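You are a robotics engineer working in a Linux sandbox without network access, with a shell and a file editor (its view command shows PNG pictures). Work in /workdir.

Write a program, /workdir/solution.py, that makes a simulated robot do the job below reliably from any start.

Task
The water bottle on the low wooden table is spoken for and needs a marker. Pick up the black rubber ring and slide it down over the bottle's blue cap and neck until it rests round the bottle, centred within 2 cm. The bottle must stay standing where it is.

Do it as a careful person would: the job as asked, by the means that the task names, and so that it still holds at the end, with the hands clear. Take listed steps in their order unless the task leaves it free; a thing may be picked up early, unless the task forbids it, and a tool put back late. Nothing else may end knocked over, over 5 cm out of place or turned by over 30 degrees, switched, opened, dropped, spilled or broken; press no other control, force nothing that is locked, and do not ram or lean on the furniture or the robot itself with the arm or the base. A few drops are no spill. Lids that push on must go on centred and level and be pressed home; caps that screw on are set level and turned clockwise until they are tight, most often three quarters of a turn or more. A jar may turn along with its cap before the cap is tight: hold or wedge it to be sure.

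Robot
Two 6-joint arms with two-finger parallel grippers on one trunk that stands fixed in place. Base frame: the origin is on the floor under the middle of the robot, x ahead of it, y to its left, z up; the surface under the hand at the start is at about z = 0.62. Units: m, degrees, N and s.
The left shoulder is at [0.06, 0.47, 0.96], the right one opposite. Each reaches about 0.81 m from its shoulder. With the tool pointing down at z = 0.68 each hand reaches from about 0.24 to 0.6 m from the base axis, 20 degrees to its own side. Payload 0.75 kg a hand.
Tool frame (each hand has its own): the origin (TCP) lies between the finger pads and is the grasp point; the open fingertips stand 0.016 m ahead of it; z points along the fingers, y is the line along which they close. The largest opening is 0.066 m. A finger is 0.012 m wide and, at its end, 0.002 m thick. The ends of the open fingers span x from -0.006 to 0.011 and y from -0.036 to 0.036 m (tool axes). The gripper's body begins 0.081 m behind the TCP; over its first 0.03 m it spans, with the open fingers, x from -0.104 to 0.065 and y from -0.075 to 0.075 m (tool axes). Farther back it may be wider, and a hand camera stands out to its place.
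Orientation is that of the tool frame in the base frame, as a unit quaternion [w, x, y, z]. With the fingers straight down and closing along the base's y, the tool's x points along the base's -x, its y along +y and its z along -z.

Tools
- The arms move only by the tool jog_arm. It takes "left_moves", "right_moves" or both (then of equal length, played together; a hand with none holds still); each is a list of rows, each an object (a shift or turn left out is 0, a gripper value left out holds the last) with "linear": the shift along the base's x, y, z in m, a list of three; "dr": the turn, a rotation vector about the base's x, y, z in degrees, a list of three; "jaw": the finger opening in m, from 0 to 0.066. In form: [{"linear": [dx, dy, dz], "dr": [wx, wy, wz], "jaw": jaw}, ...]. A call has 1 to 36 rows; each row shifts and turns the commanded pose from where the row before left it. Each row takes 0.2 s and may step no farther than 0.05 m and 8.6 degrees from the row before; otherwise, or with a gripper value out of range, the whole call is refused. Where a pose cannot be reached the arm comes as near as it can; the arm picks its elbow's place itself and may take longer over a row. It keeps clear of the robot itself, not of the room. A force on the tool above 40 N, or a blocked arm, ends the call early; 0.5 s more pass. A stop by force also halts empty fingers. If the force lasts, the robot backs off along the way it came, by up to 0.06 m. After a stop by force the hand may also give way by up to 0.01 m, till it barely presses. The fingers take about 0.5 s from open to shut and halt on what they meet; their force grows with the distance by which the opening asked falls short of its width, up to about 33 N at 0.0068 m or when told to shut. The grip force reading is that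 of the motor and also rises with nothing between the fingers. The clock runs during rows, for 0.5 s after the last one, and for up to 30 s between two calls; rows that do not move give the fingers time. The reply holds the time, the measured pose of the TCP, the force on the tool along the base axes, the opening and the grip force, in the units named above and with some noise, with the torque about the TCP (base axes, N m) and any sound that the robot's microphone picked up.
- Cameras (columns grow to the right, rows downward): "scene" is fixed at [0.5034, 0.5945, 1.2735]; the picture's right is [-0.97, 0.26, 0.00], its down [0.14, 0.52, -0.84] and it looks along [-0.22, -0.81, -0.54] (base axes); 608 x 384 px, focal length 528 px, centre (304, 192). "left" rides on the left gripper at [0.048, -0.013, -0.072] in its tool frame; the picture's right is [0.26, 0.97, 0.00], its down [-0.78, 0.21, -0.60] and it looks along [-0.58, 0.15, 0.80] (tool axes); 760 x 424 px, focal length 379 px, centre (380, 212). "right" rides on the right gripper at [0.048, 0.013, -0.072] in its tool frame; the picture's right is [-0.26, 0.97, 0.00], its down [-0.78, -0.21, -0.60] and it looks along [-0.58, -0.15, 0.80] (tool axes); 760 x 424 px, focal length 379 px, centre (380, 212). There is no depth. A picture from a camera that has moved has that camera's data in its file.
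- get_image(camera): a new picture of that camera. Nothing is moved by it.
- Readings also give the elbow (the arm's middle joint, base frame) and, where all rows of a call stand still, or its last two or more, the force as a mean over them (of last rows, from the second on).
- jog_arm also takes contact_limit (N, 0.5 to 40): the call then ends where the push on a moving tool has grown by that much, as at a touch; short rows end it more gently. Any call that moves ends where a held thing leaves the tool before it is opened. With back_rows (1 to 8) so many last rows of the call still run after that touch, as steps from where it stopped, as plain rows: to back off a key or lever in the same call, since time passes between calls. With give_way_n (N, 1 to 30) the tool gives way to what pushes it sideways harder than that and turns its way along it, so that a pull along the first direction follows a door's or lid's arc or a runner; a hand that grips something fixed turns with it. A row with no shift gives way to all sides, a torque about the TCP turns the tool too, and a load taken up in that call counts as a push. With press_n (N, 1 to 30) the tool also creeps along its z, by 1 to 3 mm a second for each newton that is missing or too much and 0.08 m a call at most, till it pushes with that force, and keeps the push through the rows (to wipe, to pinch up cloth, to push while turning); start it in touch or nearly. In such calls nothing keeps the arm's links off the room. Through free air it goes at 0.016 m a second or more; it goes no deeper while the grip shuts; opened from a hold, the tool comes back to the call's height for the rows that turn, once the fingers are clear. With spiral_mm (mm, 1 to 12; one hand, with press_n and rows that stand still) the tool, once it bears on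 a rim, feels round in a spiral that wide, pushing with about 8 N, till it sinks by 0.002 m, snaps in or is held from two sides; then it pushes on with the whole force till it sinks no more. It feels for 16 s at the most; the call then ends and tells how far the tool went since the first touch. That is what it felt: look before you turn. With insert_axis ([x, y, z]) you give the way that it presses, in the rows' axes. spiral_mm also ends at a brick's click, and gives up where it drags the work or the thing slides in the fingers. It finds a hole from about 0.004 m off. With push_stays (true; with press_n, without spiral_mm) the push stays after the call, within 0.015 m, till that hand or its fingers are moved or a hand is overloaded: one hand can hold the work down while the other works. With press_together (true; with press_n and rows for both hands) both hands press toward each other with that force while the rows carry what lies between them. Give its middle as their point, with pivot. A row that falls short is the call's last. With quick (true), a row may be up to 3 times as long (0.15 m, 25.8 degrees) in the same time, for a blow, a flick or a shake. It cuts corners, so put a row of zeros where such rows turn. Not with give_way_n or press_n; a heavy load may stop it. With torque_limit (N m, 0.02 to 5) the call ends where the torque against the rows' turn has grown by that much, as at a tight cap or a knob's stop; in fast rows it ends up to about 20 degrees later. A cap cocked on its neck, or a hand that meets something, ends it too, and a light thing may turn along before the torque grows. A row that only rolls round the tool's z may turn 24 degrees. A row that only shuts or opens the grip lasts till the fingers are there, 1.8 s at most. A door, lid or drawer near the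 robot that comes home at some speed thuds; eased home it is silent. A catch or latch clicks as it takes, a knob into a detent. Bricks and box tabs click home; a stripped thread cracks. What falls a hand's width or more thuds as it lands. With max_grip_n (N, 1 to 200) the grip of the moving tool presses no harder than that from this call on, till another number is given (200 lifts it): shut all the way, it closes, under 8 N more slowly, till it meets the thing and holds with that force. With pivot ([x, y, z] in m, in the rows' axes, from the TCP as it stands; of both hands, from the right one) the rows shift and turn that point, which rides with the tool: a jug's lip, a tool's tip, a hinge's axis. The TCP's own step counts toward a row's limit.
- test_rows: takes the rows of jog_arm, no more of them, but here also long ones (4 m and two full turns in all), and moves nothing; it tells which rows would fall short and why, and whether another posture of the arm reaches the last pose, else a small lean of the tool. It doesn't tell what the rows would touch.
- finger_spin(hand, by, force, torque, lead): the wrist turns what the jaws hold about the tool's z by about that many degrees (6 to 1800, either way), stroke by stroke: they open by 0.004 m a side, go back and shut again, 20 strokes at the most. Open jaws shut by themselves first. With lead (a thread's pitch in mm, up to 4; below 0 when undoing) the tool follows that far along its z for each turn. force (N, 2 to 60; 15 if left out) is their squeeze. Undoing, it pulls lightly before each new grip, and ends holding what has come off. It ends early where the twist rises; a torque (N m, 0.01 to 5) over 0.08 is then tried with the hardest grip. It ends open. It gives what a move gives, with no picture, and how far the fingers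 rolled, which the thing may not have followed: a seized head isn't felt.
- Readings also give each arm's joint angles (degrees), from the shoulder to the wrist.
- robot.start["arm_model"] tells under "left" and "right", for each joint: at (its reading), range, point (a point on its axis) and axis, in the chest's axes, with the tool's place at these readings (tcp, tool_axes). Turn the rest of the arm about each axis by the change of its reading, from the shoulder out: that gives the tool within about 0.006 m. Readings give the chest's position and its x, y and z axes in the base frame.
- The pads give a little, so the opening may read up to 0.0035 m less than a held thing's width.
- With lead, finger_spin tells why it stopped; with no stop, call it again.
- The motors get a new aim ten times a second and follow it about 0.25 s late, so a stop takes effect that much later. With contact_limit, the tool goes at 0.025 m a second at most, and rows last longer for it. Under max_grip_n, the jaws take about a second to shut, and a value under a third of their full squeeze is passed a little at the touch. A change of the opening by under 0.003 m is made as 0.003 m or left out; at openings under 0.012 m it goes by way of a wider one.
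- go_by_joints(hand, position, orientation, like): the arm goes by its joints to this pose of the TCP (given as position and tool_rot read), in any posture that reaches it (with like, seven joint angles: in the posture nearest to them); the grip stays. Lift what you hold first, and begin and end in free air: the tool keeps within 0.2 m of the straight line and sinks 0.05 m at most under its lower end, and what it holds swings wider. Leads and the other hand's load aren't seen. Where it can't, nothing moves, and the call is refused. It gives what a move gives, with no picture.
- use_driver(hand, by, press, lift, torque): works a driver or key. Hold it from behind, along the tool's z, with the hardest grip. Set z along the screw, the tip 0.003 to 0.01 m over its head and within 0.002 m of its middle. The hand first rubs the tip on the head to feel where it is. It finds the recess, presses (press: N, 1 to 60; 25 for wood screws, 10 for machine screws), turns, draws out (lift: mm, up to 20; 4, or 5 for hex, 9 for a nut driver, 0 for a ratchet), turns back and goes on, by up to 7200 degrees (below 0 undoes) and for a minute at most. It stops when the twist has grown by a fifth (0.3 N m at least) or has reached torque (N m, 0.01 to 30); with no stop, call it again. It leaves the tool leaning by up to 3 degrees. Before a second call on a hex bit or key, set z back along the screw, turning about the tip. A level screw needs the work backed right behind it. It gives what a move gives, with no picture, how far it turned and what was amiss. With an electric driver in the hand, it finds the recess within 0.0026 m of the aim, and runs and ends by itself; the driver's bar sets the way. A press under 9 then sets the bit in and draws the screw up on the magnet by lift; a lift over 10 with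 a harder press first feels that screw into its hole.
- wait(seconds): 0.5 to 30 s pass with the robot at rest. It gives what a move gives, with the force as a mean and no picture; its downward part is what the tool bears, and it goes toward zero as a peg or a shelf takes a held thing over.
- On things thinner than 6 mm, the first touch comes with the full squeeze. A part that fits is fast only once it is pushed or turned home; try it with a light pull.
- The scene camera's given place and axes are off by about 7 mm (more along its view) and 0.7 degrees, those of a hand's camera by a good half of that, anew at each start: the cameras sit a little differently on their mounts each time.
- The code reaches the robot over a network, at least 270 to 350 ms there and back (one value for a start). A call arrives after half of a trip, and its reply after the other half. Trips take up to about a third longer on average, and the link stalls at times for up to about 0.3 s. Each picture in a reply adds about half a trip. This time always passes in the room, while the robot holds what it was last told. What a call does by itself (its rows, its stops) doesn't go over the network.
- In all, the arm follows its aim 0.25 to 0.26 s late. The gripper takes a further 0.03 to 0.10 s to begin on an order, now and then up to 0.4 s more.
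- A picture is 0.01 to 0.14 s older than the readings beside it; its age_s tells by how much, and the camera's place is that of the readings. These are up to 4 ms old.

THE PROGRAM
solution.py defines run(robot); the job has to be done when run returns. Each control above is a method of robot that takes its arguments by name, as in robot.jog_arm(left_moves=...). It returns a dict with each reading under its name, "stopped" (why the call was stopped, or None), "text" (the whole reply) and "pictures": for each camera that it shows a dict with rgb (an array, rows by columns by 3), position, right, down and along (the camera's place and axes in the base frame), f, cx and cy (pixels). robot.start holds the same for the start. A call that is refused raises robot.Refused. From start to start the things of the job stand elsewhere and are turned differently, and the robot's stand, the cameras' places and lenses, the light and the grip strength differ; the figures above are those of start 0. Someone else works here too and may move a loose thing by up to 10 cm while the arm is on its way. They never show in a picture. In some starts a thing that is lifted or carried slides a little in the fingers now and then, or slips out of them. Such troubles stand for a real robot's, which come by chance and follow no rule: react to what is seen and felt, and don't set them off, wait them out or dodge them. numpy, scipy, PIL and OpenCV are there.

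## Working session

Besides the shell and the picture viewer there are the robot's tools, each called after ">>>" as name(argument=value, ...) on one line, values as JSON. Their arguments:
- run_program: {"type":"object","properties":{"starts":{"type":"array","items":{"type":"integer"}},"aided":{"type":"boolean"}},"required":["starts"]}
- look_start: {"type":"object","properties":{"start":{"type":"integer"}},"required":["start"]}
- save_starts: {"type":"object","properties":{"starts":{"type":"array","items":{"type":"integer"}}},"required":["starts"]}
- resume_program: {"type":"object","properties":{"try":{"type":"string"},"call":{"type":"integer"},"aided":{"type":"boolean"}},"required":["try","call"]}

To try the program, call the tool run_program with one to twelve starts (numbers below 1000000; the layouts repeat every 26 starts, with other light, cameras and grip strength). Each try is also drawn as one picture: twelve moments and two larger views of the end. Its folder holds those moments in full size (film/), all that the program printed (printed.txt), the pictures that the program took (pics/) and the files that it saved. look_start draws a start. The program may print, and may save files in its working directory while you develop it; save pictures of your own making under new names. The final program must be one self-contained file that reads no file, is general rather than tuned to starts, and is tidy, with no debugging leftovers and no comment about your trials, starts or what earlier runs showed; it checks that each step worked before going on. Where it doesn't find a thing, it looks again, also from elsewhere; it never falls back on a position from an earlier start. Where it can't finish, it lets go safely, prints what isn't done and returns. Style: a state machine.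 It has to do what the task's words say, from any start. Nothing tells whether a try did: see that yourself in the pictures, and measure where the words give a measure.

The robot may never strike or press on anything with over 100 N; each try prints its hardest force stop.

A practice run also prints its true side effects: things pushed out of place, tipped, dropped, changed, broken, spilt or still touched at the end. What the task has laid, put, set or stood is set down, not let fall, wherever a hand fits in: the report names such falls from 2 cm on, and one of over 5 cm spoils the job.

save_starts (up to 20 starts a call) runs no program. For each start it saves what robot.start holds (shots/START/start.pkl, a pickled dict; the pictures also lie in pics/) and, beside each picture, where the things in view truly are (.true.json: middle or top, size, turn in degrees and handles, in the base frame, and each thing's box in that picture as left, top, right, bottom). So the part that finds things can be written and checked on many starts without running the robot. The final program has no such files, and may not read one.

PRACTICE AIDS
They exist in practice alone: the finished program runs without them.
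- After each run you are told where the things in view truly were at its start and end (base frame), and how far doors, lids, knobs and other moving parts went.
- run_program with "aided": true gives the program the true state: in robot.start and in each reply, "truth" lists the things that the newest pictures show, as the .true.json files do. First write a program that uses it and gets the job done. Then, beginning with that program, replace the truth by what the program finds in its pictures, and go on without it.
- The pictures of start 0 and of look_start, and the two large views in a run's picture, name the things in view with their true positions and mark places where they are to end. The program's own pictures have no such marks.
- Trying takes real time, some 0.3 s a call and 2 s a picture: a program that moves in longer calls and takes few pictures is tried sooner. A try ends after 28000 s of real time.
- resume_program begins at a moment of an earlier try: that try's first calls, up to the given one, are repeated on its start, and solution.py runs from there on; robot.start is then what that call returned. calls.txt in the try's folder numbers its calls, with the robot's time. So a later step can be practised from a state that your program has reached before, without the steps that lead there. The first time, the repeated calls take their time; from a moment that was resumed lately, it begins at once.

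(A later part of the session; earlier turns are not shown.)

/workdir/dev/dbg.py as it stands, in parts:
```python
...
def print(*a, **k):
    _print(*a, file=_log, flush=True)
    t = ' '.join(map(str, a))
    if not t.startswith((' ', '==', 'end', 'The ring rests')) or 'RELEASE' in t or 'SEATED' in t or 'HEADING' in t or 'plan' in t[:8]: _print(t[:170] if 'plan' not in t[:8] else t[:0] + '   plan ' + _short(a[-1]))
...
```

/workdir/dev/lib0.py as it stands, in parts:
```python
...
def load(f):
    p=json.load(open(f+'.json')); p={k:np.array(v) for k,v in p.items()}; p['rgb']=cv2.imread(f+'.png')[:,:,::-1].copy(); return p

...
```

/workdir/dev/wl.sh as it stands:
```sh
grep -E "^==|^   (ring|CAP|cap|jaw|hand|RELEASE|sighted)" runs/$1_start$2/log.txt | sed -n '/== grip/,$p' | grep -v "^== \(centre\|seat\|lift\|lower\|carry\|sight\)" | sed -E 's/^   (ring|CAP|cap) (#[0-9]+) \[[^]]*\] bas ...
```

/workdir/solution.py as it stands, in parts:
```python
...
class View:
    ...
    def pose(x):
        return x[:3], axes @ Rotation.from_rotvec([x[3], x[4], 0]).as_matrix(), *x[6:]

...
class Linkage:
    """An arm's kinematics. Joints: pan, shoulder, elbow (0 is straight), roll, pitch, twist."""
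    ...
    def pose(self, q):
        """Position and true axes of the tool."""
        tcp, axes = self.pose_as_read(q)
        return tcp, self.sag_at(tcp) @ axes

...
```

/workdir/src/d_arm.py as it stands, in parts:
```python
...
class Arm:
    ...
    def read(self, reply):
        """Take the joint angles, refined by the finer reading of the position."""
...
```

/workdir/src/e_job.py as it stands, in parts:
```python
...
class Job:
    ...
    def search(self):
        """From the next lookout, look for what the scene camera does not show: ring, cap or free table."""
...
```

```bash
cd /workdir && head -8 runs/122_start2014/printed.txt | cut -c1-150; grep -v "^      sag" runs/122_start2014/log.txt | sed -n '/== orient/,$p' | head -75 | sed -e 's/\[ */[/g; s/  */ /g' | cut -c1-230
```

```text
   plan left c0.0 yaw -19 tilt -2.5 spot None
   HEADING [34.91 26.71  1.31 -4.06  4.77  1.57] [-2.74  1.61  8.03]
Setback: the left arm was stopped: stopped in row 2 (left hand): the force on the tool passed its limit at 40 N (the readings are from after the stop)
Setback: the cap is not in the hand's picture.
Setback: the cap is not in the hand's picture.
   HEADING [30.6  26.29  0.4  -0.67 -0.38  0.47] [-2.04  1.66  8.24]
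Setback: the left arm was stopped: stopped in row 2 (left hand): the force on the tool passed its limit at 40 N (the readings are from after the stop)
   HEADING [30.7  24.2   0.49 -0.37 -0.5   1.02] [-2.13  1.79  7.99]
== orient #31 t=53.7 ring[0.323, 0.191, 0.909] t2 bot[0.324, 0.18] t0
 mv #32 l n7 to [323.65 172.17 871.83] err [-1.49 0.25 -1.47] dq [-0.19 -0.07 0.43 0.11 -0.37 0.01] load [-0.13 -0.06 -0.76 0.36 0.4 -0.44] F [-8.0, 11.8, 0.3] e2.36 op 6.2
 ring #33 [-16.87 -14.91 95.24] base [310.96 159.23 876.1 ] n [0.32 -0.85] q 0.97 ring[0.313, 0.163, 0.879] t1 bot[0.324, 0.18] t0
 CAP #33 [3.29 -31.47 125.1 ] base [323.67 175.26 842.14] n [0.55 -0.48] q 0.46 ring[0.313, 0.163, 0.879] t1 bot[0.324, 0.18] t0
 mv #34 l n7 to [358.59 198.7 873.1 ] err [-0.18 1.35 0.11] dq [0.11 -0.01 -0. 0.03 0.31 -0.06] load [-0.24 -0.05 -0.76 0.4 0.09 -0.37] F [-10.7, 8.5, -0.6] e2.44 op 6.2
 ring #35 [-16.83 -14.88 95.12] base [345.96 186.05 878.17] n [0.32 -0.39] q 1.01 ring[0.348, 0.189, 0.88] t0 bot[0.324, 0.18] t0
 CAP #35 [-35.77 -49.09 114.62] base [320.44 179.73 843.26] n [-0.49 -0.11] q 0.46 ring[0.348, 0.189, 0.88] t0 bot[0.324, 0.18] t0
 HEADING [34.91 26.71 1.31 -4.06 4.77 1.57] [-2.74 1.61 8.03]
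== lower #35 t=60.3 ring[0.348, 0.189, 0.88] t0 bot[0.324, 0.18] t0
 mv #36 l n4 to [340.18 189.08 865.57] err [1.88 -1.2 0.71] dq [0.13 0.23 -0.51 -0.14 0.18 0.48] load [-0.37 -0.28 -0.24 0.49 -0.09 -0.85] F [12.3, -11.1, -2.3] e2.29 op 6.2
 ring #37 [-16.82 -14.87 95.05] base [329.04 174.92 870.26] n [0.17 -0.03] q 0.91 ring[0.33, 0.18, 0.872] t1 bot[0.324, 0.18] t0
 CAP #37 [-19.91 -34.41 114.93] base [322.8 174.15 842.92] n [0.78 0. ] q 0.56 ring[0.33, 0.18, 0.872] t1 bot[0.324, 0.18] t0
 mv #38 l n3 to [338.32 185.21 854.86] err [-2.77 0.6 -0.42] dq [-0.25 -0.27 0.53 0.06 -0.13 -0.26] load [-0.12 -0.01 -0.77 0.55 0.04 -0.65] F [-8.8, 10.2, 3.2] e2.30 op 6.2
 ring #39 [-16.82 -14.86 95.07] base [327.16 171.15 859.67] n [0.11 -0.14] q 0.73 ring[0.328, 0.176, 0.862] t0 bot[0.324, 0.18] t0
 CAP #39 [-15.36 -28.25 106.07] base [323.1 174.54 843.11] n [0. -0.] q 0.42 ring[0.328, 0.176, 0.862] t0 bot[0.324, 0.18] t0
== centre #39 t=65.5 ring[0.328, 0.176, 0.862] t0 bot[0.324, 0.18] t0
 mv #40 l n1 to [337.16 185.91 851.28] err [1.12 -1.19 1.4 ] dq [-0.1 -0.13 -0.12 0.22 -0.19 -0.3 ] load [-0.02 0.12 -0.65 0.33 0.24 -0.35] F [1.6, 0.2, 4.1] e2.29 op 6.2
 mv #41 l n1 to [336.19 187.14 850.7 ] err [0.35 0.1 0.54] dq [0.09 -0.03 -0.08 -0.11 0.1 0.2 ] load [-0.1 0.15 -0.57 0.44 0.13 -0.55] F [2.1, -3.3, 0.3] e2.28 op 6.2
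 mv #42 l n1 to [334.83 188.14 846.14] err [-0.26 0.28 -1.71] dq [0.04 0.26 -0.02 -0.1 0.02 0.1 ] load [-0.14 -0.11 -0.55 0.53 0.11 -0.65] F [-1.9, 1.9, 4.5] e2.28 op 6.2
 mv #43 l n1 to [334.81 188.35 845.64] err [0.41 -0.23 1.85] dq [0.02 -0.27 -0. 0.01 0.01 0. ] load [-0.16 0.15 -0.55 0.53 0.1 -0.65] F [-1.0, 0.9, 6.6] e2.28 op 6.2
 mv #44 l n1 to [334.81 188.35 845.55] err [0.32 -0.33 1.76] dq [0. -0.25 -0. -0. -0.01 0. ] load [-0.16 0.4 -0.55 0.53 0.11 -0.65] F [-0.2, -0.2, 7.1] e2.28 op 6.2
 mv #45 l n1 to [334.81 188.35 845.55] err [0.31 -0.32 1.76] dq [0. -0.25 0. 0. 0. 0. ] load [-0.16 0.66 -0.55 0.53 0.11 -0.65] F [1.2, -0.9, 9.6] e2.28 op 6.2
 mv #46 l n1 to [334.91 188.35 845.55] err [0.4 -0.32 1.76] dq [0.01 -0.25 -0.01 0. -0.01 0.1 ] load [-0.17 0.91 -0.54 0.52 0.11 -0.75] F [-3.2, 3.0, 10.5] e2.28 op 6.2
 mv #47 l n1 to [334.92 188.27 845.55] err [0.26 -0.05 0.1 ] dq [-0.01 0. -0.03 0.08 -0.01 -0.3 ] load [-0.15 0.9 -0.53 0.44 0.12 -0.45] F [4.6, -2.4, 8.9] e2.28 op 6.2
 mv #48 l n1 to [334.92 188.27 845.55] err [0.31 -0.07 0.18] dq [0.03 0. -0.04 0. 0. 0. ] load [-0.18 0.9 -0.53 0.44 0.12 -0.45] F [-1.3, 3.3, 5.7] e2.28 op 6.2
 mv #49 l n1 to [334.92 188.27 845.55] err [0.31 -0.07 0.18] dq [0.03 0. -0.04 0. 0. 0. ] load [-0.2 0.9 -0.53 0.44 0.12 -0.45] F [-1.7, 2.3, 5.9] e2.28 op 6.2
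 mv #50 l n1 to [334.92 188.27 845.55] err [0.31 -0.07 0.18] dq [0.03 0. -0.04 0. 0. 0. ] load [-0.23 0.9 -0.53 0.44 0.12 -0.45] F [-0.8, 2.5, 6.3] e2.28 op 6.2
 mv #51 l n1 to [334.94 188.29 845.55] err [0.31 -0.08 0.18] dq [-0.03 0. -0.04 0.12 0. 0. ] load [-0.2 0.9 -0.53 0.32 0.12 -0.45] F [3.2, -0.9, 6.5] e2.28 op 6.2
 mv #52 l n1 to [334.94 188.29 845.55] err [0.3 -0.05 0.16] dq [0.03 0. -0.04 0. 0. 0. ] load [-0.23 0.9 -0.53 0.32 0.12 -0.45] F [3.0, -0.4, 7.3] e2.28 op 6.2
 mv #53 l n1 to [334.94 188.29 845.55] err [0.3 -0.05 0.16] dq [0.03 0. -0.04 0. 0. 0. ] load [-0.25 0.9 -0.53 0.32 0.12 -0.45] F [2.5, -1.4, 7.2] e2.28 op 6.2
 mv #54 l n1 to [334.84 188.29 845.55] err [0.21 -0.05 0.16] dq [0.02 -0. -0.03 -0. 0.01 -0.1 ] load [-0.27 0.91 -0.54 0.33 0.11 -0.35] F [1.8, 1.3, 7.3] e2.28 op 6.2
 mv #55 l n1 to [335.28 187.85 845.53] err [0.7 -0.71 1.69] dq [0. -0.26 0.01 0. -0.18 0. ] load [-0.28 1.16 -0.56 0.33 0.3 -0.35] F [2.2, -2.9, 19.9] e2.28 op 6.2
 mv #56 l n1 to [334.84 188.29 845.55] err [0.2 -0.01 0.48] dq [0.02 0.01 -0.13 -0. 0.18 0. ] load [-0.27 1.15 -0.43 0.33 0.11 -0.35] F [7.7, -7.7, 11.9] e2.28 op 6.2
 mv #57 l n1 to [334.95 188.38 845.44] err [0.39 -0.21 1.59] dq [0.02 -0.27 0.07 0.01 -0.11 0. ] load [-0.29 1.43 -0.5 0.32 0.22 -0.35] F [2.1, -2.1, 19.8] e2.27 op 6.2
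 mv #58 l n1 to [334.95 188.28 845.44] err [0.34 -0.11 0.16] dq [0.03 0. -0.05 -0. -0.01 0.1 ] load [-0.32 1.42 -0.49 0.32 0.23 -0.45] F [2.5, -0.3, 12.2] e2.28 op 6.2
 mv #59 l n1 to [334.95 188.28 845.44] err [0.33 -0.07 0.18] dq [0.03 0. -0.04 0. 0. 0. ] load [-0.34 1.42 -0.49 0.32 0.23 -0.45] F [2.0, -0.2, 9.6] e2.28 op 6.2
 mv #60 l n1 to [334.85 188.28 845.44] err [0.23 -0.07 0.18] dq [0.02 -0. -0.04 -0. 0.01 -0. ] load [-0.36 1.43 -0.5 0.33 0.22 -0.45] F [3.0, 1.6, 10.4] e2.28 op 6.2
 mv #61 l n1 to [334.95 188.28 845.44] err [0.37 -0.29 1.59] dq [0.01 -0.22 -0.01 0. -0.01 0. ] load [-0.37 1.65 -0.49 0.32 0.23 -0.45] F [-2.1, 4.1, 17.5] e2.28 op 6.2
 mv #62 l n1 to [334.96 188.28 845.44] err [0.33 -0.07 0.18] dq [0.03 0. -0.04 -0. 0. 0.1 ] load [-0.4 1.65 -0.49 0.32 0.23 -0.55] F [4.3, -2.9, 13.3] e2.28 op 6.2
 mv #63 l n1 to [334.96 188.39 845.44] err [0.28 -0.19 1.59] dq [0.01 -0.23 0.01 0. 0.01 0.1 ] load [-0.41 1.88 -0.5 0.32 0.22 -0.65] F [0.1, 0.4, 20.3] e2.27 op 6.2
 mv #64 l n1 to [335.16 188.14 845.43] err [0.48 -0.49 1.59] dq [0.05 -0.24 0.01 -0.12 -0.09 0. ] load [-0.46 2.12 -0.5 0.44 0.31 -0.65] F [-4.0, 4.5, 21.8] e2.27 op 6.2
 mv #65 l n1 to [334.94 188.36 845.44] err [0.27 0.04 0.3 ] dq [0.03 0.01 -0.08 -0. 0.09 0. ] load [-0.49 2.11 -0.42 0.44 0.22 -0.65] F [2.6, 0.3, 14.8] e2.28 op 6.2
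 mv #66 l n1 to [334.94 188.46 845.44] err [0.28 -0.2 1.62] dq [0.01 -0.24 0.01 0. 0.01 0. ] load [-0.5 2.35 -0.43 0.44 0.21 -0.65] F [-3.8, 5.0, 23.1] e2.27 op 6.2
 mv #67 l n1 to [335.04 188.36 845.44] err [0.38 -0.39 1.63] dq [0. -0.23 -0.02 0. -0.01 0. ] load [-0.5 2.58 -0.42 0.43 0.23 -0.65] F [0.9, 1.2, 24.0] e2.28 op 6.2
 mv #68 l n1 to [334.94 188.36 845.44] err [0.27 0.01 0.16] dq [0.03 -0. -0.03 -0. 0.01 0. ] load [-0.53 2.58 -0.42 0.44 0.22 -0.65] F [0.7, 3.1, 16.4] e2.28 op 6.2
 mv #69 l n1 to [334.99 188.4 845.36] err [0.38 -0.29 1.53] dq [0.01 -0.09 -0.2 0. 0.28 0. ] load [-0.54 2.67 -0.22 0.44 -0.06 -0.65] F [-8.4, 11.6, 24.5] e2.28 op 6.2
 mv #70 l n1 to [334.98 188.32 845.47] err [0.35 -0.07 0.26] dq [0.03 0.03 -0.11 -0. 0.1 0.1 ] load [-0.57 2.64 -0.15 0.44 -0.16 -0.75] F [-6.6, 9.2, 16.4] e2.29 op 6.2
 mv #71 l n1 to [335.16 188.43 845.37] err [0.49 -0.21 1.55] dq [0.02 -0.16 -0.1 0.01 0.11 0. ] load [-0.6 2.8 -0.05 0.43 -0.27 -0.75] F [-9.9, 12.7, 27.5] e2.29 op 6.2
 mv #72 l n1 to [335.09 188.36 845.37] err [0.37 -0.04 0.19] dq [0. 0. -0.05 0.08 -0. 0.1 ] load [-0.6 2.8 -0.05 0.35 -0.27 -0.85] F [-1.9, 2.5, 23.6] e2.29 op 6.2
 mv #73 l n1 to [335.09 188.36 845.37] err [0.38 0.02 0.16] dq [0.04 0. -0.04 0. 0. 0. ] load [-0.64 2.8 -0.05 0.35 -0.27 -0.85] F [0.5, 3.3, 23.6] e2.29 op 6.2
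 mv #74 l n1 to [335.09 188.36 845.37] err [0.38 0.02 0.16] dq [0.04 0. -0.04 0. 0. 0. ] load [-0.68 2.8 -0.05 0.35 -0.27 -0.85] F [2.3, 3.1, 23.9] e2.29 op 6.2
 mv #75 l n1 to [335.09 188.36 845.37] err [0.38 0.02 0.16] dq [0.04 0. -0.04 0. 0. 0. ] load [-0.72 2.8 -0.05 0.35 -0.27 -0.85] F [0.9, 2.3, 24.5] e2.29 op 6.2
 mv #76 l n1 to [335.09 188.36 845.37] err [0.38 0.02 0.16] dq [0.04 0. -0.04 0. 0. 0. ] load [-0.76 2.8 -0.05 0.35 -0.27 -0.85] F [5.6, -1.0, 25.1] e2.29 op 6.2
 mv #77 l n1 to [335.2 188.28 845.37] err [0.36 -0.38 1.54] dq [-0.05 -0.21 -0.02 0.12 -0.01 -0.1 ] load [-0.71 3.01 -0.04 0.23 -0.26 -0.75] F [-0.3, 4.6, 32.5] e2.29 op 6.2
 mv #78 l n1 to [335.1 188.27 845.47] err [0.37 -0.05 0.34] dq [0.03 -0.02 -0.05 -0. 0.01 0. ] load [-0.74 3.03 -0.04 0.24 -0.27 -0.75] F [3.3, 1.1, 22.4] e2.29 op 6.2
 mv #79 l n1 to [335.2 188.28 845.37] err [0.37 -0.29 1.51] dq [0.01 -0.21 -0.01 0. -0.01 0. ] load [-0.75 3.24 -0.04 0.23 -0.26 -0.75] F [-3.9, 7.5, 30.9] e2.29 op 6.2
 mv #80 l n1 to [335.12 188.3 845.36] err [0.38 -0.05 0.23] dq [-0. 0.01 -0.07 0.08 0.03 0. ] load [-0.75 3.23 -0.03 0.15 -0.29 -0.75] F [3.2, 2.5, 26.0] e2.29 op 6.2
 mv #81 l n1 to [335.22 188.3 845.37] err [0.35 -0.26 1.48] dq [0.01 -0.22 0.01 0. -0.03 0. ] load [-0.76 3.46 -0.04 0.15 -0.26 -0.75] F [2.0, 4.0, 33.8] e2.29 op 6.2
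 mv #82 l n1 to [335.22 188.2 845.36] err [0.47 -0.13 0.22] dq [0.04 0.02 -0.08 -0. 0.02 0. ] load [-0.8 3.44 -0.01 0.15 -0.27 -0.75] F [2.1, 2.1, 28.8] e2.29 op 6.2
 mv #83 l n1 to [335.12 188.3 845.36] err [0.37 -0.02 0.27] dq [0.02 -0.01 -0.05 0.04 0.02 0. ] load [-0.82 3.45 0.04 0.11 -0.29 -0.75] F [2.7, 3.7, 29.1] e2.29 op 6.2
 mv #84 l n1 to [335.34 188.08 845.36] err [0.45 -0.46 1.47] dq [0. -0.23 0.03 0. -0.12 0. ] load [-0.82 3.68 0.01 0.11 -0.17 -0.75] F [0.8, 4.7, 39.7] e2.29 op 6.2
 mv #85 l n1 to [335.22 188.2 845.36] err [0.46 -0.1 0.34] dq [0.04 0.03 -0.13 0. 0.1 0. ] load [-0.86 3.65 0.14 0.11 -0.27 -0.75] F [-0.6, 7.1, 31.3] e2.29 op 6.2
 mv #86 l n1 to [335.22 188.2 845.36] err [0.47 -0.1 0.27] dq [0.04 0. -0.06 0. 0. 0. ] load [-0.9 3.65 0.2 0.11 -0.27 -0.75] F [4.6, 1.5, 32.6] e2.29 op 6.2
 mv #87 l n1 to [335.22 188.2 845.36] err [0.47 -0.1 0.27] dq [0.04 0. -0.06 0. 0. 0. ] load [-0.93 3.65 0.27 0.11 -0.27 -0.75] F [4.1, 1.9, 34.2] e2.29 op 6.2
 mv #88 l n1 to [335.24 188.22 845.36] err [0.47 -0.1 0.27] dq [0. 0. -0.06 0.08 0. 0. ] load [-0.94 3.65 0.33 0.03 -0.28 -0.75] F [8.5, -2.6, 35.4] e2.29 op 6.2
Setback: the left arm was stopped: stopped in row 2 (left hand): the force on the tool passed its limit at 40 N (the readings are from after the stop); the commanded pose is now the measured one.
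== recover #89 t=130.6 ring[0.325, 0.179, 0.852] t2 bot[0.324, 0.18] t0
 ring #90 [-16.8 -14.91 95.15] base [324.04 173.78 850. ] n [0.73 -0.37] q 0.63 ring[0.325, 0.179, 0.852] t2 bot[0.324, 0.18] t0
 ring #90 [-16.69 -15. 95.27] base [324.08 173.89 849.85] n [0.49 2.05] q 0.57 ring[0.325, 0.179, 0.852] t2 bot[0.324, 0.18] t0
 ring #90 [-16.44 -16.49 95.89] base [323.35 174.52 848.55] n [-25.94 29.41] q 0.54 ring[0.325, 0.179, 0.852] t2 bot[0.324, 0.18] t0
 ring #90 [-16.75 -15.08 95.39] base [324.05 173.84 849.71] n [0.25 1.46] q 0.57 ring[0.325, 0.179, 0.852] t2 bot[0.324, 0.18] t0
 ring #90 [-16.46 -16.58 95.89] base [323.27 174.54 848.5 ] n [-26.49 29.26] q 0.53 ring[0.325, 0.179, 0.852] t2 bot[0.324, 0.18] t0
 ring #90 [-16.8 -15.02 95.46] base [324.11 173.75 849.68] n [0.57 1.61] q 0.61 ring[0.325, 0.179, 0.852] t2 bot[0.324, 0.18] t0
== lift #90 t=130.6 ring[0.325, 0.179, 0.852] t2 bot[0.324, 0.18] t0
 mv #91 l n7 to [335.52 187.14 896.41] err [0.49 -1. -3.63] dq [-0.07 0.83 -0.46 0.04 0.24 -0. ] load [0.07 -0.83 0.46 0.08 -0.24 0. ] F [1.2, -2.0, -9.4] e2.51 op 6.2
```

```bash
cd /workdir && grep -v "^      sag" runs/122_start2014/log.txt | sed -n '/== approach/,/== orient/p' | sed -e 's/\[ */[/g; s/  */ /g; s/ bot\[.*//' | cut -c1-200; grep tips runs/122_start2014/log.txt | head -3 | cut -c1-100; grep "ring #2[59]" runs/104_start2014/log.txt | cut -c1-100
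```

```text
== approach #1 t=0.0 ring[0.4, 0.089, 0.623] t0
 mv #2 r n33 to [329.77 -837.57 969.55] err [-0.38 2.01 -0.49] dq [-0.47 0.27 -0.31 1.33 0.94 -0.6 ] load [0.47 -0.27 0.31 -1.47 -0.94 0.7 ] F [-9.3, 13.7, -4.8] e1.73 op 65.9
 jaw (0.05,) 0.0511 0.0 ring[0.4, 0.089, 0.623] t0
 mv #4 l n15 to [393.17 97.36 892.26] err [-1.88 2.63 -7.77] dq [0.03 0.08 1.4 0.03 -0.92 0.08] load [-0.03 -0.08 -1.4 -0.03 0.8 0.07] F [-12.8, 14.3, -1.1] e1.39 op 51.1
 mv #6 l n6 to [396.23 94.26 802.32] err [1.03 -0.38 -0.07] dq [-0.02 0.15 -0.27 0.2 0.06 -0.05] load [-0.01 -0.23 -1.12 -0.11 0.74 -0.13] F [1.7, -2.2, 5.5] e1.66 op 51.1
 mv #8 l n7 to [390.95 97.12 682.74] err [-4.18 2.43 -0.36] dq [-0.23 -0.56 1.32 0.18 -0.52 -0.62] load [0.2 0.33 -2.45 -0.3 1.26 0.4 ] F [-9.9, 11.8, 8.0] e1.73 op 51.1
 ring #10 [-13.36 -39.67 159.48] base [401.42 83.27 619.84] n [-2.05 -0.05] q 1.00 ring[0.4, 0.089, 0.623] t0
 offset [-2.34 10.55 -4.28]
== close_in #10 t=22.1 ring[0.4, 0.089, 0.623] t0
 jaw (0.03,) 0.03 0.0 ring[0.4, 0.089, 0.623] t0
 step [7.89 7.74 -38.41]
 mv #12 l n5 to [398.84 104.53 645.06] err [-0.5 1.57 0.72] dq [0.14 -0.03 -0.11 -0.21 0.69 0.49] load [0.02 0.28 -2.24 0.21 1.06 -0.22] F [-9.9, 10.6, 7.7] e1.69 op 30.0
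 ring #13 [-19.86 -28.02 121.75] base [397.07 84.13 619.96] n [-0.35 -0.24] q 1.00 ring[0.4, 0.089, 0.623] t0
 step [2.08 -1.9 -16.36]
 mv #14 l n3 to [401.34 102.64 629.02] err [0.49 0.06 0.25] dq [-0.01 -0.1 0.17 0.2 -0.27 -0.01] load [0.03 0.38 -2.41 0.01 1.33 0.04] F [-10.2, 11.1, 7.9] e1.63 op 30.0
 ring #15 [-17.98 -21.29 106.7 ] base [396.86 84.37 620.08] n [-0.05 0.23] q 1.00 ring[0.4, 0.089, 0.623] t0
 step [0.84 -0.08 -7. ]
 mv #16 l n1 to [401.62 102.97 621.43] err [0.63 -0.73 -0.64] dq [-0.06 0.17 -0.24 0.2 -0.07 0. ] load [0.09 0.21 -2.18 -0.19 1.39 0.04] F [-11.5, 13.2, 8.2] e1.48 op 30.0
 ring #17 [-18.3 -17.32 100.19] base [396.95 84.46 619.96] n [-0.12 -0.2 ] q 1.00 ring[0.4, 0.089, 0.623] t0
 step [1.31 -0.59 -2.59]
 mv #18 l n1 to [400.53 104.38 618.44] err [-1.56 1.43 -0.42] dq [-0.02 -0.12 0.39 0.01 -0.01 -0.1 ] load [0.11 0.33 -2.57 -0.19 1.41 0.14] F [-10.8, 12.2, 10.5] e1.37 op 30.0
 ring #19 [-19.46 -14.79 98.29] base [396.81 84.47 619.9 ] n [0.14 0.03] q 0.99 ring[0.4, 0.089, 0.623] t0
 step [2.26 -1.98 0.17]
 mv #20 l n1 to [402.2 102.64 618.53] err [0.04 -0.34 -0.04] dq [-0.02 0.06 -0.12 0. 0.08 -0.1 ] load [0.14 0.27 -2.45 -0.19 1.33 0.24] F [-7.6, 6.8, 7.5] e1.31 op 30.0
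 ring #21 [-17.71 -16.05 97.39] base [397.03 84.5 620.13] n [0.1 0.07] q 0.95 ring[0.4, 0.089, 0.623] t0
== grip #21 t=37.1 ring[0.4, 0.089, 0.623] t0
 mv #22 l n1 to [402.85 101.38 619.11] err [0.61 -1.21 0.59] dq [0.01 -0.01 -0.15 -0.2 -0.06 0.2 ] load [0.12 0.28 -2.3 0. 1.39 0.04] F [0.9, -3.1, -0.9] e1.32 op 30.0
 jaw (0.0,) 0.0062 17.7 ring[0.401, 0.089, 0.623] t0
 ring #24 [-16.84 -16.5 97.38] base [398.23 84.53 620.5 ] n [0.52 -0.24] q 0.88 ring[0.401, 0.089, 0.623] t0
== lift #24 t=42.6 ring[0.401, 0.089, 0.623] t0
 mv #26 l n8 to [392.47 104.95 675.05] err [-0.24 -0.32 -3.79] dq [-0.03 0.81 -0.82 -0.07 0.54 -0. ] load [0.1 -0.51 -1.47 -0.1 0.8 -0.1 ] F [10.9, -10.9, -11.7] e1.85 op 6.2
 mv #27 l n13 to [394.92 105.25 901.14] err [2.16 0.08 1.13] dq [0.21 0.37 -0.86 -0.06 0.66 -0.02] load [-0.11 -0.88 -0.62 0.09 0.13 -0.17] F [0.8, -1.6, -7.5] e1.54 op 6.2
 ring #28 [-17.06 -15.15 96.17] base [389.83 87.54 904.67] n [-1.93 0.39] q 0.89 ring[0.391, 0.094, 0.909] t1
== carry #28 t=50.0 ring[0.391, 0.094, 0.909] t1
 mv #30 l n8 to [334.12 200.79 902.78] err [1.15 -1.12 6.37] dq [0.2 -0.75 -0.29 -0.43 0.16 0.42] load [-0.32 -0.13 -0.33 0.45 -0.03 -0.59] F [10.7, -12.4, -1.7] e2.25 op 6.2
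 ring #31 [-16.93 -14.96 95.55] base [321.37 187.98 907.09] n [-2.15 1.62] q 0.98 ring[0.323, 0.191, 0.909] t2
 CAP #31 [-26.65 -47.79 151.73] base [320.78 176.79 842.26] n [-0.88 0.23] q 0.53 ring[0.323, 0.191, 0.909] t2
== orient #31 t=53.7 ring[0.323, 0.191, 0.909] t2
   tips #0 [ -3.08 -14.87 100.62] base [ 399.87  322.19 1058.43] n [-0.15  0.  ] q 1.00  ring[0.4, 0
   tips #0 [ -4.85 -18.93 101.98] base [347.63  -8.97 930.54] n [-0.36 -1.15] q 1.00  ring[0.4, 0.08
   ring #25 [-16.67 -16.59  96.56] base [398.72  84.97 620.58] n [ 0.81 -1.32] q 0.86  ring[0.402, 0
   ring #29 [-16.73 -16.58  96.67] base [386.5   87.34 904.55] n [-0.19 -0.37] q 1.00  ring[0.388, 0
```

```bash
cd /workdir && cat > dev/creep.py <<'E'
import sys,re,glob,numpy as np
np.set_printoptions(precision=1,suppress=True,linewidth=200)
for r in sys.argv[1:]:
  for f in sorted(glob.glob(f'runs/{r}_*/log.txt')):
    T=open(f).read()
    for k,part in enumerate(T.split('== grip')[1:]):
        pre=T.split('== grip')[k]; pl=re.findall(r"side='(\w+)', pick=Approach\(cost=[^,]*, yaw=[^,]*, tilt=np.float64\(([^)]*)",pre)
        if not pl: continue
        side,tilt=pl[-1]; s=1 if side=='left' else -1
        M=np.array([[0.26*s,.97,0],[-.78,.21*s,-.6],[-.58,.15*s,.8]])
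        part=re.split('== (release|survey)',part)[0]
        j=re.search(r'jaw \(0.0,\) (\S+) (\S+)',part); seen={}
        for m in re.finditer(r'   ring #(\d+) \[([^]]*)\].* q (\S+)',part):
            if float(m[3])>0.7: seen.setdefault(int(m[1]),np.array(m[2].split(),float)@M)
        v=np.array(list(seen.values()))
        if len(v): print(f.split('/')[1],side[0],tilt,j[1],j[2],'dz',(v[:,2]-v[0,2])[1:9],'end',v[-1]-v[0])
E
python3 dev/creep.py 103 104 122
```

```text
103_start2002 l 22.5 0.0055 4.4 dz [0.6 0.8 0.9 1.  1.  0.6 0.4 0.3] end [-0.6  0.  -0.8]
103_start2003 l 25.0 0.0054 4.5 dz [-0.1 -0.1 -0.1 -0.1 -0.1 -0.3 -0.4] end [-0.1  0.1 -0.4]
104_start2004 l -27.5 0.0061 3.5 dz [-0.1 -0.2 -0.2 -0.2 -0.3] end [ 0.1 -0.  -0.3]
104_start2005 r 20.0 0.0061 4.8 dz [] end [0. 0. 0.]
104_start2006 l -20.0 0.0061 4.9 dz [-0. -0. -0. -0. -0.] end [ 0.  0. -0.]
104_start2007 r 7.5 0.0063 24.6 dz [-0.2] end [ 0.1 -0.  -0.2]
104_start2007 l -7.5 0.0063 19.7 dz [-0.  -0.1 -0.1 -0.1 -0.1] end [ 0.1  0.  -0.1]
104_start2008 l -10.0 0.0062 3.8 dz [-0.6 -0.8 -0.9 -1.1] end [ 0.2  0.1 -1.1]
104_start2009 l 15.0 0.0063 14.0 dz [0.1 0.1 0.2 0.2 0.3 0.3] end [-0.2 -0.   0.3]
104_start2010 r 5.0 0.0062 5.2 dz [0.4] end [-0.2 -0.   0.4]
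104_start2010 l 2.5 0.0066 4.9 dz [-0.1 -0.1 -0.1 -0.1 -0.1] end [-0.1  0.1 -0.1]
104_start2011 l 5.0 0.0066 4.5 dz [0.  0.1 0.1 0.1 0.1] end [-0.1 -0.   0.1]
104_start2012 r -37.5 0.0207 2.3 dz [] end [0. 0. 0.]
104_start2012 r -37.5 0.0051 5.9 dz [-0.1 -0.3 -0.3 -0.3 -0.3 -0.3 -0.6] end [ 0.8 -0.2 -0.6]
104_start2013 l 7.5 0.0064 4.4 dz [0.3] end [-0.2 -0.   0.3]
104_start2013 l -12.5 0.0061 13.2 dz [-0.1 -0.1 -0.1 -0.2 -0.1  0.1] end [ 0.1 -0.1  0.1]
104_start2014 l -2.5 0.0066 5.5 dz [0.1 0.2 0.3 0.3 0.3] end [-0.2 -0.   0.3]
104_start2015 r 0.0 0.0064 4.8 dz [0.3 0.3 0.3] end [-0.2 -0.   0.3]
122_start2002 l 22.5 0.0053 10.5 dz [ 0.2  0.2  0.2  0.3  0.2  0.2 -0.1 -0.4] end [-0.6  0.1 -1.7]
122_start2005 r 20.0 0.0058 9.7 dz [] end [0. 0. 0.]
122_start2005 l 10.0 0.0064 11.7 dz [0.2 0.3 0.3 0.3 0.3 0.3 0.3 0. ] end [-0.2 -0.   0. ]
122_start2012 r -37.5 0.0043 11.6 dz [-0.1 -0.2 -0.2 -0.2 -0.2 -0.2 -0.1 -0.2] end [ 0.4  0.  -0.4]
122_start2013 l 7.5 0.0062 12.6 dz [0.8 2.  1.9 1.5 1.4 1.4 1.4] end [ 2.  -0.7  1.4]
122_start2014 l -2.5 0.0062 17.7 dz [-1.8 -2.4 -2.7 -2.8 -2.8 -2.8 -2.8 -2.9] end [ 0.1  0.  -2.8]
122_start2015 r 0.0 0.0062 11.9 dz [-0.2 -0.4 -0.4 -0.4] end [ 0.2  0.  -0.4]
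122_start2016 l 15.0 0.005 10.1 dz [-1.1 -1.4 -1.5 -1.7 -1.7 -1.7] end [ 0.2  0.1 -1.7]
122_start2017 r 25.0 0.0055 11.6 dz [0.2] end [-0.   0.   0.2]
122_start2017 l 2.5 0.0059 22.3 dz [-1.  -1.2 -1.4 -1.4 -1.4 -1.4] end [-0.2 -0.  -1.4]
122_start2018 r 7.5 0.0061 22.7 dz [-0.3] end [ 0.1 -0.1 -0.3]
122_start2018 l 7.5 0.0061 10.8 dz [0.3 0.4 0.5 0.4 0.4 0.4 0.4 0.4] end [-0.5  0.2 -1.4]
122_start2019 r 0.0 0.0062 17.8 dz [0.1] end [-0.   0.   0.1]
122_start2019 l 20.0 0.0047 10.6 dz [-0.1 -0.2 -0.2 -0.3 -0.3 -0.3 -0.3 -0.4] end [ 0.2  0.1 -0.4]
122_start2020 l 15.0 0.0063 17.4 dz [ 0.2  0.2  0.2  0.2  0.2  0.2 -0.1 -0.2] end [-0.3 -0.  -0.2]
122_start2021 r 25.0 0.0053 11.2 dz [-0.3 -0.4 -0.2 -0.4 -0.6 -0.6] end [ 0.3 -0.1 -0.6]
```

```bash
cd /workdir && cat > dev/push.py <<'E'
import sys,re,glob,numpy as np
np.set_printoptions(precision=1,suppress=True,linewidth=200)
for r in sys.argv[1:]:
  for f in sorted(glob.glob(f'runs/{r}_*/log.txt')):
    st=None; D={}
    for l in open(f):
        if l.startswith('=='): st=l.split()[1]
        m=re.match(r'   mv #(\d+) . n\d+ to \[([^]]*)\].* load \[([^]]*)\] F \[([^]]*)\]',l)
        if m: D.setdefault(st,[]).append((float(m[2].split()[2]),float(m[3].split()[1]),float(m[4].split(',')[2])))
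    if 'centre' in D:
        c=np.array(D['centre']); lo=np.array(D['lower']+D.get('orient',[]))
        print(f.split('/')[1],len(c),'lower maxF',lo[:,2].max(),'centre F top',np.sort(c[:,2])[-5:],'load lower',lo[:,1].max(),'centre',c[:,1].max())
E
python3 dev/push.py 103 104 122
```

```text
103_start2002 151 lower maxF 2.4 centre F top [5.  5.9 6.  6.  6.7] load lower 0.33 centre 0.92
103_start2003 24 lower maxF 5.4 centre F top [2.9 3.  4.2 4.7 5.3] load lower -0.23 centre -0.25
104_start2004 47 lower maxF 5.4 centre F top [3.1 3.7 4.3 5.4 5.6] load lower -0.29 centre 0.15
104_start2006 40 lower maxF 6.0 centre F top [0.  0.  0.3 1.7 5.8] load lower -0.18 centre -0.35
104_start2007 24 lower maxF 3.3 centre F top [2.3 2.6 3.8 5.6 6. ] load lower 0.1 centre 0.3
104_start2008 35 lower maxF 6.7 centre F top [1.9 2.  3.3 4.2 5.6] load lower -0.44 centre -0.1
104_start2009 16 lower maxF 7.2 centre F top [-1.9 -1.4  1.8  2.   4.2] load lower 0.57 centre 0.34
104_start2010 11 lower maxF 7.7 centre F top [-3.1 -2.6 -0.3  2.1  3.3] load lower 0.19 centre 0.08
104_start2011 3 lower maxF 6.0 centre F top [-0.3  4.2  5.4] load lower 0.09 centre 0.22
104_start2012 14 lower maxF 1.9 centre F top [1.4 2.6 2.7 2.8 3.2] load lower -0.95 centre -0.94
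104_start2013 22 lower maxF 6.6 centre F top [1.6 1.7 1.7 2.6 4.2] load lower -0.06 centre -0.08
104_start2014 7 lower maxF 5.2 centre F top [-3.3 -1.1 -1.   3.1  3.1] load lower 0.09 centre 0.22
104_start2015 72 lower maxF -1.0 centre F top [3.7 4.4 4.7 6.1 6.4] load lower -0.35 centre -0.08
122_start2002 173 lower maxF 4.6 centre F top [5.8 5.9 5.9 6.  6.1] load lower 0.27 centre 0.49
122_start2005 52 lower maxF 0.9 centre F top [3.  3.9 4.2 5.4 6.3] load lower 0.03 centre 0.3
122_start2012 111 lower maxF 0.0 centre F top [4.4 4.4 4.6 4.7 5.4] load lower -0.97 centre -1.03
122_start2013 63 lower maxF 8.3 centre F top [0.8 2.3 2.5 2.9 3.2] load lower -0.22 centre -0.39
122_start2014 507 lower maxF 7.0 centre F top [37.7 38.  38.3 39.  39.7] load lower 0.02 centre 4.18
122_start2015 20 lower maxF 3.1 centre F top [2.4 2.6 3.  3.1 5.9] load lower 0.14 centre 0.15
122_start2016 11 lower maxF 5.5 centre F top [-0.7 -0.3  0.6  2.9  3.1] load lower 0.11 centre 0.12
122_start2017 16 lower maxF 7.3 centre F top [-2.5 -2.4 -2.1  0.3  3.3] load lower 0.48 centre 0.29
122_start2018 66 lower maxF 4.7 centre F top [4.9 5.2 5.6 5.7 6. ] load lower -0.26 centre 0.0
122_start2019 20 lower maxF 4.5 centre F top [-0.4  0.   2.4  2.5  4.7] load lower -0.02 centre 0.0
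122_start2020 35 lower maxF 5.7 centre F top [1.5 1.9 2.5 3.5 3.9] load lower -0.22 centre -0.41
122_start2021 27 lower maxF 5.2 centre F top [3.7 3.9 4.2 5.8 6. ] load lower 0.24 centre 0.72
```

```bash
cd /workdir && sh dev/wl.sh 122 2013 | awk '!s[$1 $2]++ || /jaw|==|REL/' | tail -32; echo;  sh dev/wl.sh 122 2019 | awk '!s[$1 $2]++ || /jaw|==|REL/' | tail -26; grep sag runs/122_start2019/log.txt | tail -12
```

```text
 jaw (0.0,) 0.0062 12.6 ring[0.348, 0.003, 0.623] t1 b0
ring #23 [352.25 8.36 618.79] n [ 0.92 -0.67] q 0.86 ring[0.348, 0.003, 0.623] t1 b0
ring #27 [333.72 28.28 898.87] n [ 3.01 -1.33] q 1.00 ring[0.329, 0.024, 0.903] t3 b0
ring #30 [411.5 411.5 905.71] n [ 8.34 -0.94] q 0.97 ring[0.41, 0.411, 0.909] t9 b0
CAP #30 [421.84 410.27 841.57] n [0.17 0.23] q 0.54 ring[0.41, 0.411, 0.909] t9 b0
== orient #30 ring[0.41, 0.411, 0.909] t9 b0
ring #32 [409.69 393.69 878.61] n [3.83 5.29] q 0.93 ring[0.407, 0.393, 0.883] t7 b0
CAP #32 [421.83 410.53 841.87] n [ 0.15 -0.34] q 0.51 ring[0.407, 0.393, 0.883] t7 b0
ring #34 [410.85 428.07 876.27] n [ 0.59 -0.19] q 0.95 ring[0.408, 0.427, 0.881] t2 b0
CAP #34 [423.05 410.97 842.52] n [-0.56 0.08] q 0.56 ring[0.408, 0.427, 0.881] t2 b0
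ring #36 [412.82 411.02 867.41] n [ 0.98 -0.22] q 0.95 ring[0.41, 0.41, 0.871] t2 b0
CAP #36 [422.01 411.34 842.67] n [0.1 0.71] q 0.55 ring[0.41, 0.41, 0.871] t2 b0
ring #38 [420.5 410.06 860.82] n [-0.1 0.18] q 0.94 ring[0.418, 0.409, 0.865] t0 b0
CAP #38 [422.06 411.61 842.29] n [0. 0.] q 0.61 ring[0.418, 0.409, 0.865] t0 b0
== check #50 ring[0.42, 0.41, 0.851] t2 b0
ring #52 [421.27 411.11 846.98] n [ 1.96 -0.52] q 0.80 ring[0.419, 0.41, 0.851] t2 b0
cap #52 [422.15 411.36 842.29] n [-0. -0.] q 0.17 ring[0.419, 0.41, 0.851] t2 b0
== check #65 ring[0.42, 0.41, 0.851] t2 b0
ring #67 [422.27 412.06 847.48] n [ 1.69 -0.85] q 0.69 ring[0.42, 0.41, 0.851] t2 b0
cap #67 [421.9 411.73 842.29] n [-0. -0.] q 0.24 ring[0.42, 0.41, 0.851] t2 b0
== check #73 ring[0.419, 0.41, 0.851] t2 b0
ring #75 [421.59 411.8 846.75] n [ 1.78 -0.92] q 0.70 ring[0.419, 0.41, 0.851] t2 b0
cap #75 [421.99 411.53 842.29] n [-0. -0.] q 0.17 ring[0.419, 0.41, 0.851] t2 b0
== check #107 ring[0.419, 0.41, 0.851] t3 b0
ring #109 [421.61 411.84 846.56] n [ 1.73 -1.71] q 0.70 ring[0.419, 0.41, 0.851] t3 b0
cap #109 [422.01 411.52 842.29] n [-0. -0.] q 0.17 ring[0.419, 0.41, 0.851] t3 b0
 RELEASE miss [-0.4 0.33 0.97] checks 4 # 109
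== release #109 ring[0.419, 0.41, 0.851] t3 b0
 jaw (0.016,) 0.0161 0.1 ring[0.418, 0.411, 0.849] t14 b0
== verify #110 ring[0.418, 0.411, 0.849] t14 b0
 jaw (0.066,) 0.0657 0.0 ring[0.418, 0.411, 0.849] t14 b0
== withdraw #113 ring[0.418, 0.411, 0.849] t14 b0

 jaw (0.0,) 0.0047 10.6 ring[0.315, -0.045, 0.623] t2 b0
ring #68 [331.39 -42.08 628.68] n [ 2.15 -0.1 ] q 0.83 ring[0.315, -0.045, 0.623] t2 b0
ring #72 [327.56 -2.12 895.86] n [ 3.41 -2.46] q 0.98 ring[0.322, -0.005, 0.889] t4 b0
ring #75 [493.16 58.75 903.7 ] n [3.03 1.62] q 0.99 ring[0.489, 0.05, 0.903] t2 b0
CAP #75 [507.36 54.63 846.18] n [1.35 1.23] q 0.53 ring[0.489, 0.05, 0.903] t2 b0
== orient #75 ring[0.489, 0.05, 0.903] t2 b0
ring #77 [485.93 43.8 882.95] n [-0.22 0.27] q 0.97 ring[0.481, 0.033, 0.884] t1 b0
CAP #77 [508.93 58.74 844.92] n [ 0.57 -0.68] q 0.58 ring[0.481, 0.033, 0.884] t1 b0
ring #80 [503.91 80.22 881.38] n [ 0.32 -0.14] q 0.98 ring[0.499, 0.07, 0.881] t1 b0
CAP #80 [512.27 56.12 846.26] n [0.02 0.2 ] q 0.56 ring[0.499, 0.07, 0.881] t1 b0
ring #82 [503.06 61.47 874.09] n [ 0.2 -0.01] q 0.99 ring[0.498, 0.05, 0.874] t1 b0
CAP #82 [509.66 56.48 846. ] n [-0.03 0.29] q 0.55 ring[0.498, 0.05, 0.874] t1 b0
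ring #84 [505.78 56.35 862.8 ] n [0.06 0.16] q 0.97 ring[0.5, 0.045, 0.863] t0 b0
CAP #84 [510.36 57.12 845.77] n [0. 0.] q 0.55 ring[0.5, 0.045, 0.863] t0 b0
== check #93 ring[0.504, 0.045, 0.852] t1 b0
ring #95 [509.9 56.97 851.71] n [ 0.98 -0.18] q 0.75 ring[0.504, 0.045, 0.852] t1 b0
cap #95 [510.58 57.18 845.77] n [-0. 0.] q 0.30 ring[0.504, 0.045, 0.852] t1 b0
== check #106 ring[0.505, 0.045, 0.852] t1 b0
ring #108 [510.1 57.24 851.94] n [1.31 0.17] q 0.76 ring[0.504, 0.045, 0.852] t2 b0
cap #108 [510.42 57.29 845.77] n [-0. 0.] q 0.31 ring[0.504, 0.045, 0.852] t2 b0
 RELEASE miss [-0.33 -0.05 2.87] checks 2 # 108
== release #108 ring[0.504, 0.045, 0.852] t2 b0
 jaw (0.016,) 0.0164 0.1 ring[0.503, 0.047, 0.849] t15 b0
== verify #109 ring[0.503, 0.047, 0.849] t15 b0
 jaw (0.066,) 0.0659 0.1 ring[0.503, 0.047, 0.849] t15 b0
== withdraw #112 ring[0.503, 0.047, 0.849] t15 b0
      sag [-1.46  0.26 -0.  ]
      sag [5.01 1.04 0.  ]
      sag [ 5.42  1.14 -0.  ]
      sag [5.76 1.09 0.01]
      sag [5.8  1.07 0.01]
      sag [5.73 1.03 0.01]
      sag [5.85 0.99 0.01]
      sag [5.76 1.08 0.01]
      sag [7.58 0.91 0.03]
      sag [7.48 0.03 0.09]
      sag [7.65 0.15 0.08]
      sag [ 7.84  0.07 -4.41]
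```

```bash
cd /workdir && python3 - <<'E'
import pickle,glob,numpy as np,re
import solution as S
for f in sorted(glob.glob('runs/10[34]_*/state_*.pkl')+glob.glob('runs/122_*/state_*.pkl')):
    d=pickle.load(open(f,'rb')); L=S.Linkage.__new__(S.Linkage); vars(L).update(d['_link']); a=d['_arm']
    tcp,ax=L.pose(a['q']); p=(ax@(d['held_at']-a['tips']))[2]+0.005*abs(ax[2,0])
    t=re.findall(r'SEATED.* t(\d+) bot',open(f.split('state')[0]+'log.txt').read())
    S._print(f.split('/')[1],d['plan'][2][2],f'protr {p*1000:.1f}',(a['tips']-S.TIP)*1000,(tcp+ax@d['held_at']-d['seat'])*1000,t)
E
rm -rf log.txt __pycache__
```

```text
103_start2002 22.5 protr 0.7 [ 1.34 -0.74 -0.14] [ 0.43 -0.27  2.21] ['1']
103_start2003 25.0 protr 1.6 [ 4.72 -1.8  -1.47] [ 0.18 -0.01  2.78] ['1']
104_start2004 -27.5 protr 2.3 [ 3.51 -2.57 -0.52] [-0.05  0.27  3.1 ] ['0']
104_start2006 -20.0 protr 1.7 [3.81 1.08 3.52] [ 0.15 -0.33  2.68] ['2']
104_start2007 -7.5 protr 1.2 [ 2.67 -0.39 -3.4 ] [-0.16 -0.01  2.19] ['1']
104_start2008 -10.0 protr 1.8 [ 6.83 -2.26 -7.45] [-0.25 -0.18  3.54] ['7']
104_start2009 15.0 protr 1.3 [-0.38 -0.05  5.88] [-0.05 -0.07  2.88] ['4']
104_start2010 2.5 protr 2.3 [ 3.38  0.98 -1.61] [ 0.02 -0.23  2.62] ['1']
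104_start2011 5.0 protr 1.8 [ 0.06  4.13 -3.24] [0.24 0.01 3.89] ['2']
104_start2012 -37.5 protr 2.2 [-2.93 -1.9   4.45] [-0.18 -0.05  2.82] ['10']
104_start2013 -12.5 protr 1.9 [0.21 0.5  2.22] [-0.27  0.12  2.82] ['177']
104_start2014 -2.5 protr 2.0 [ 0.01 -4.   -0.13] [ 0.11 -0.01  2.7 ] ['65']
104_start2015 0.0 protr 0.5 [ 2.85 -0.34  2.54] [-0.19  0.38  3.26] ['25']
122_start2002 22.5 protr 1.4 [ 1.34 -0.74 -0.14] [0.43 0.27 2.86] ['2']
122_start2005 10.0 protr 2.0 [ 0.63 -1.73  0.95] [-0.19  0.03  3.1 ] ['1']
122_start2012 -37.5 protr 0.1 [-2.93 -1.9   4.45] [ 0.03 -0.43  3.02] ['4']
122_start2013 7.5 protr -0.3 [0.21 0.5  2.22] [-0.4   0.33  0.97] ['14']
122_start2015 0.0 protr 1.0 [ 2.85 -0.34  2.54] [-0.09  0.21  1.31] ['1']
122_start2016 15.0 protr -0.6 [ 1.18 -0.56 -4.06] [-0.07  0.2   2.97] ['1']
122_start2017 2.5 protr 1.2 [-1.64  3.79  3.93] [0.21 0.05 2.69] ['3']
122_start2018 7.5 protr 0.0 [ 2.67 -4.84 -8.28] [-0.16  0.17  2.91] ['1']
122_start2019 20.0 protr -0.7 [1.2  2.59 1.39] [-0.33 -0.05  2.87] ['15']
122_start2020 15.0 protr 2.4 [ 3.79  2.17 -0.3 ] [-0.24 -0.18  3.21] ['0']
122_start2021 25.0 protr 0.8 [ 6.23 -2.58 -0.76] [-0.24  0.29  1.87] ['4']
```

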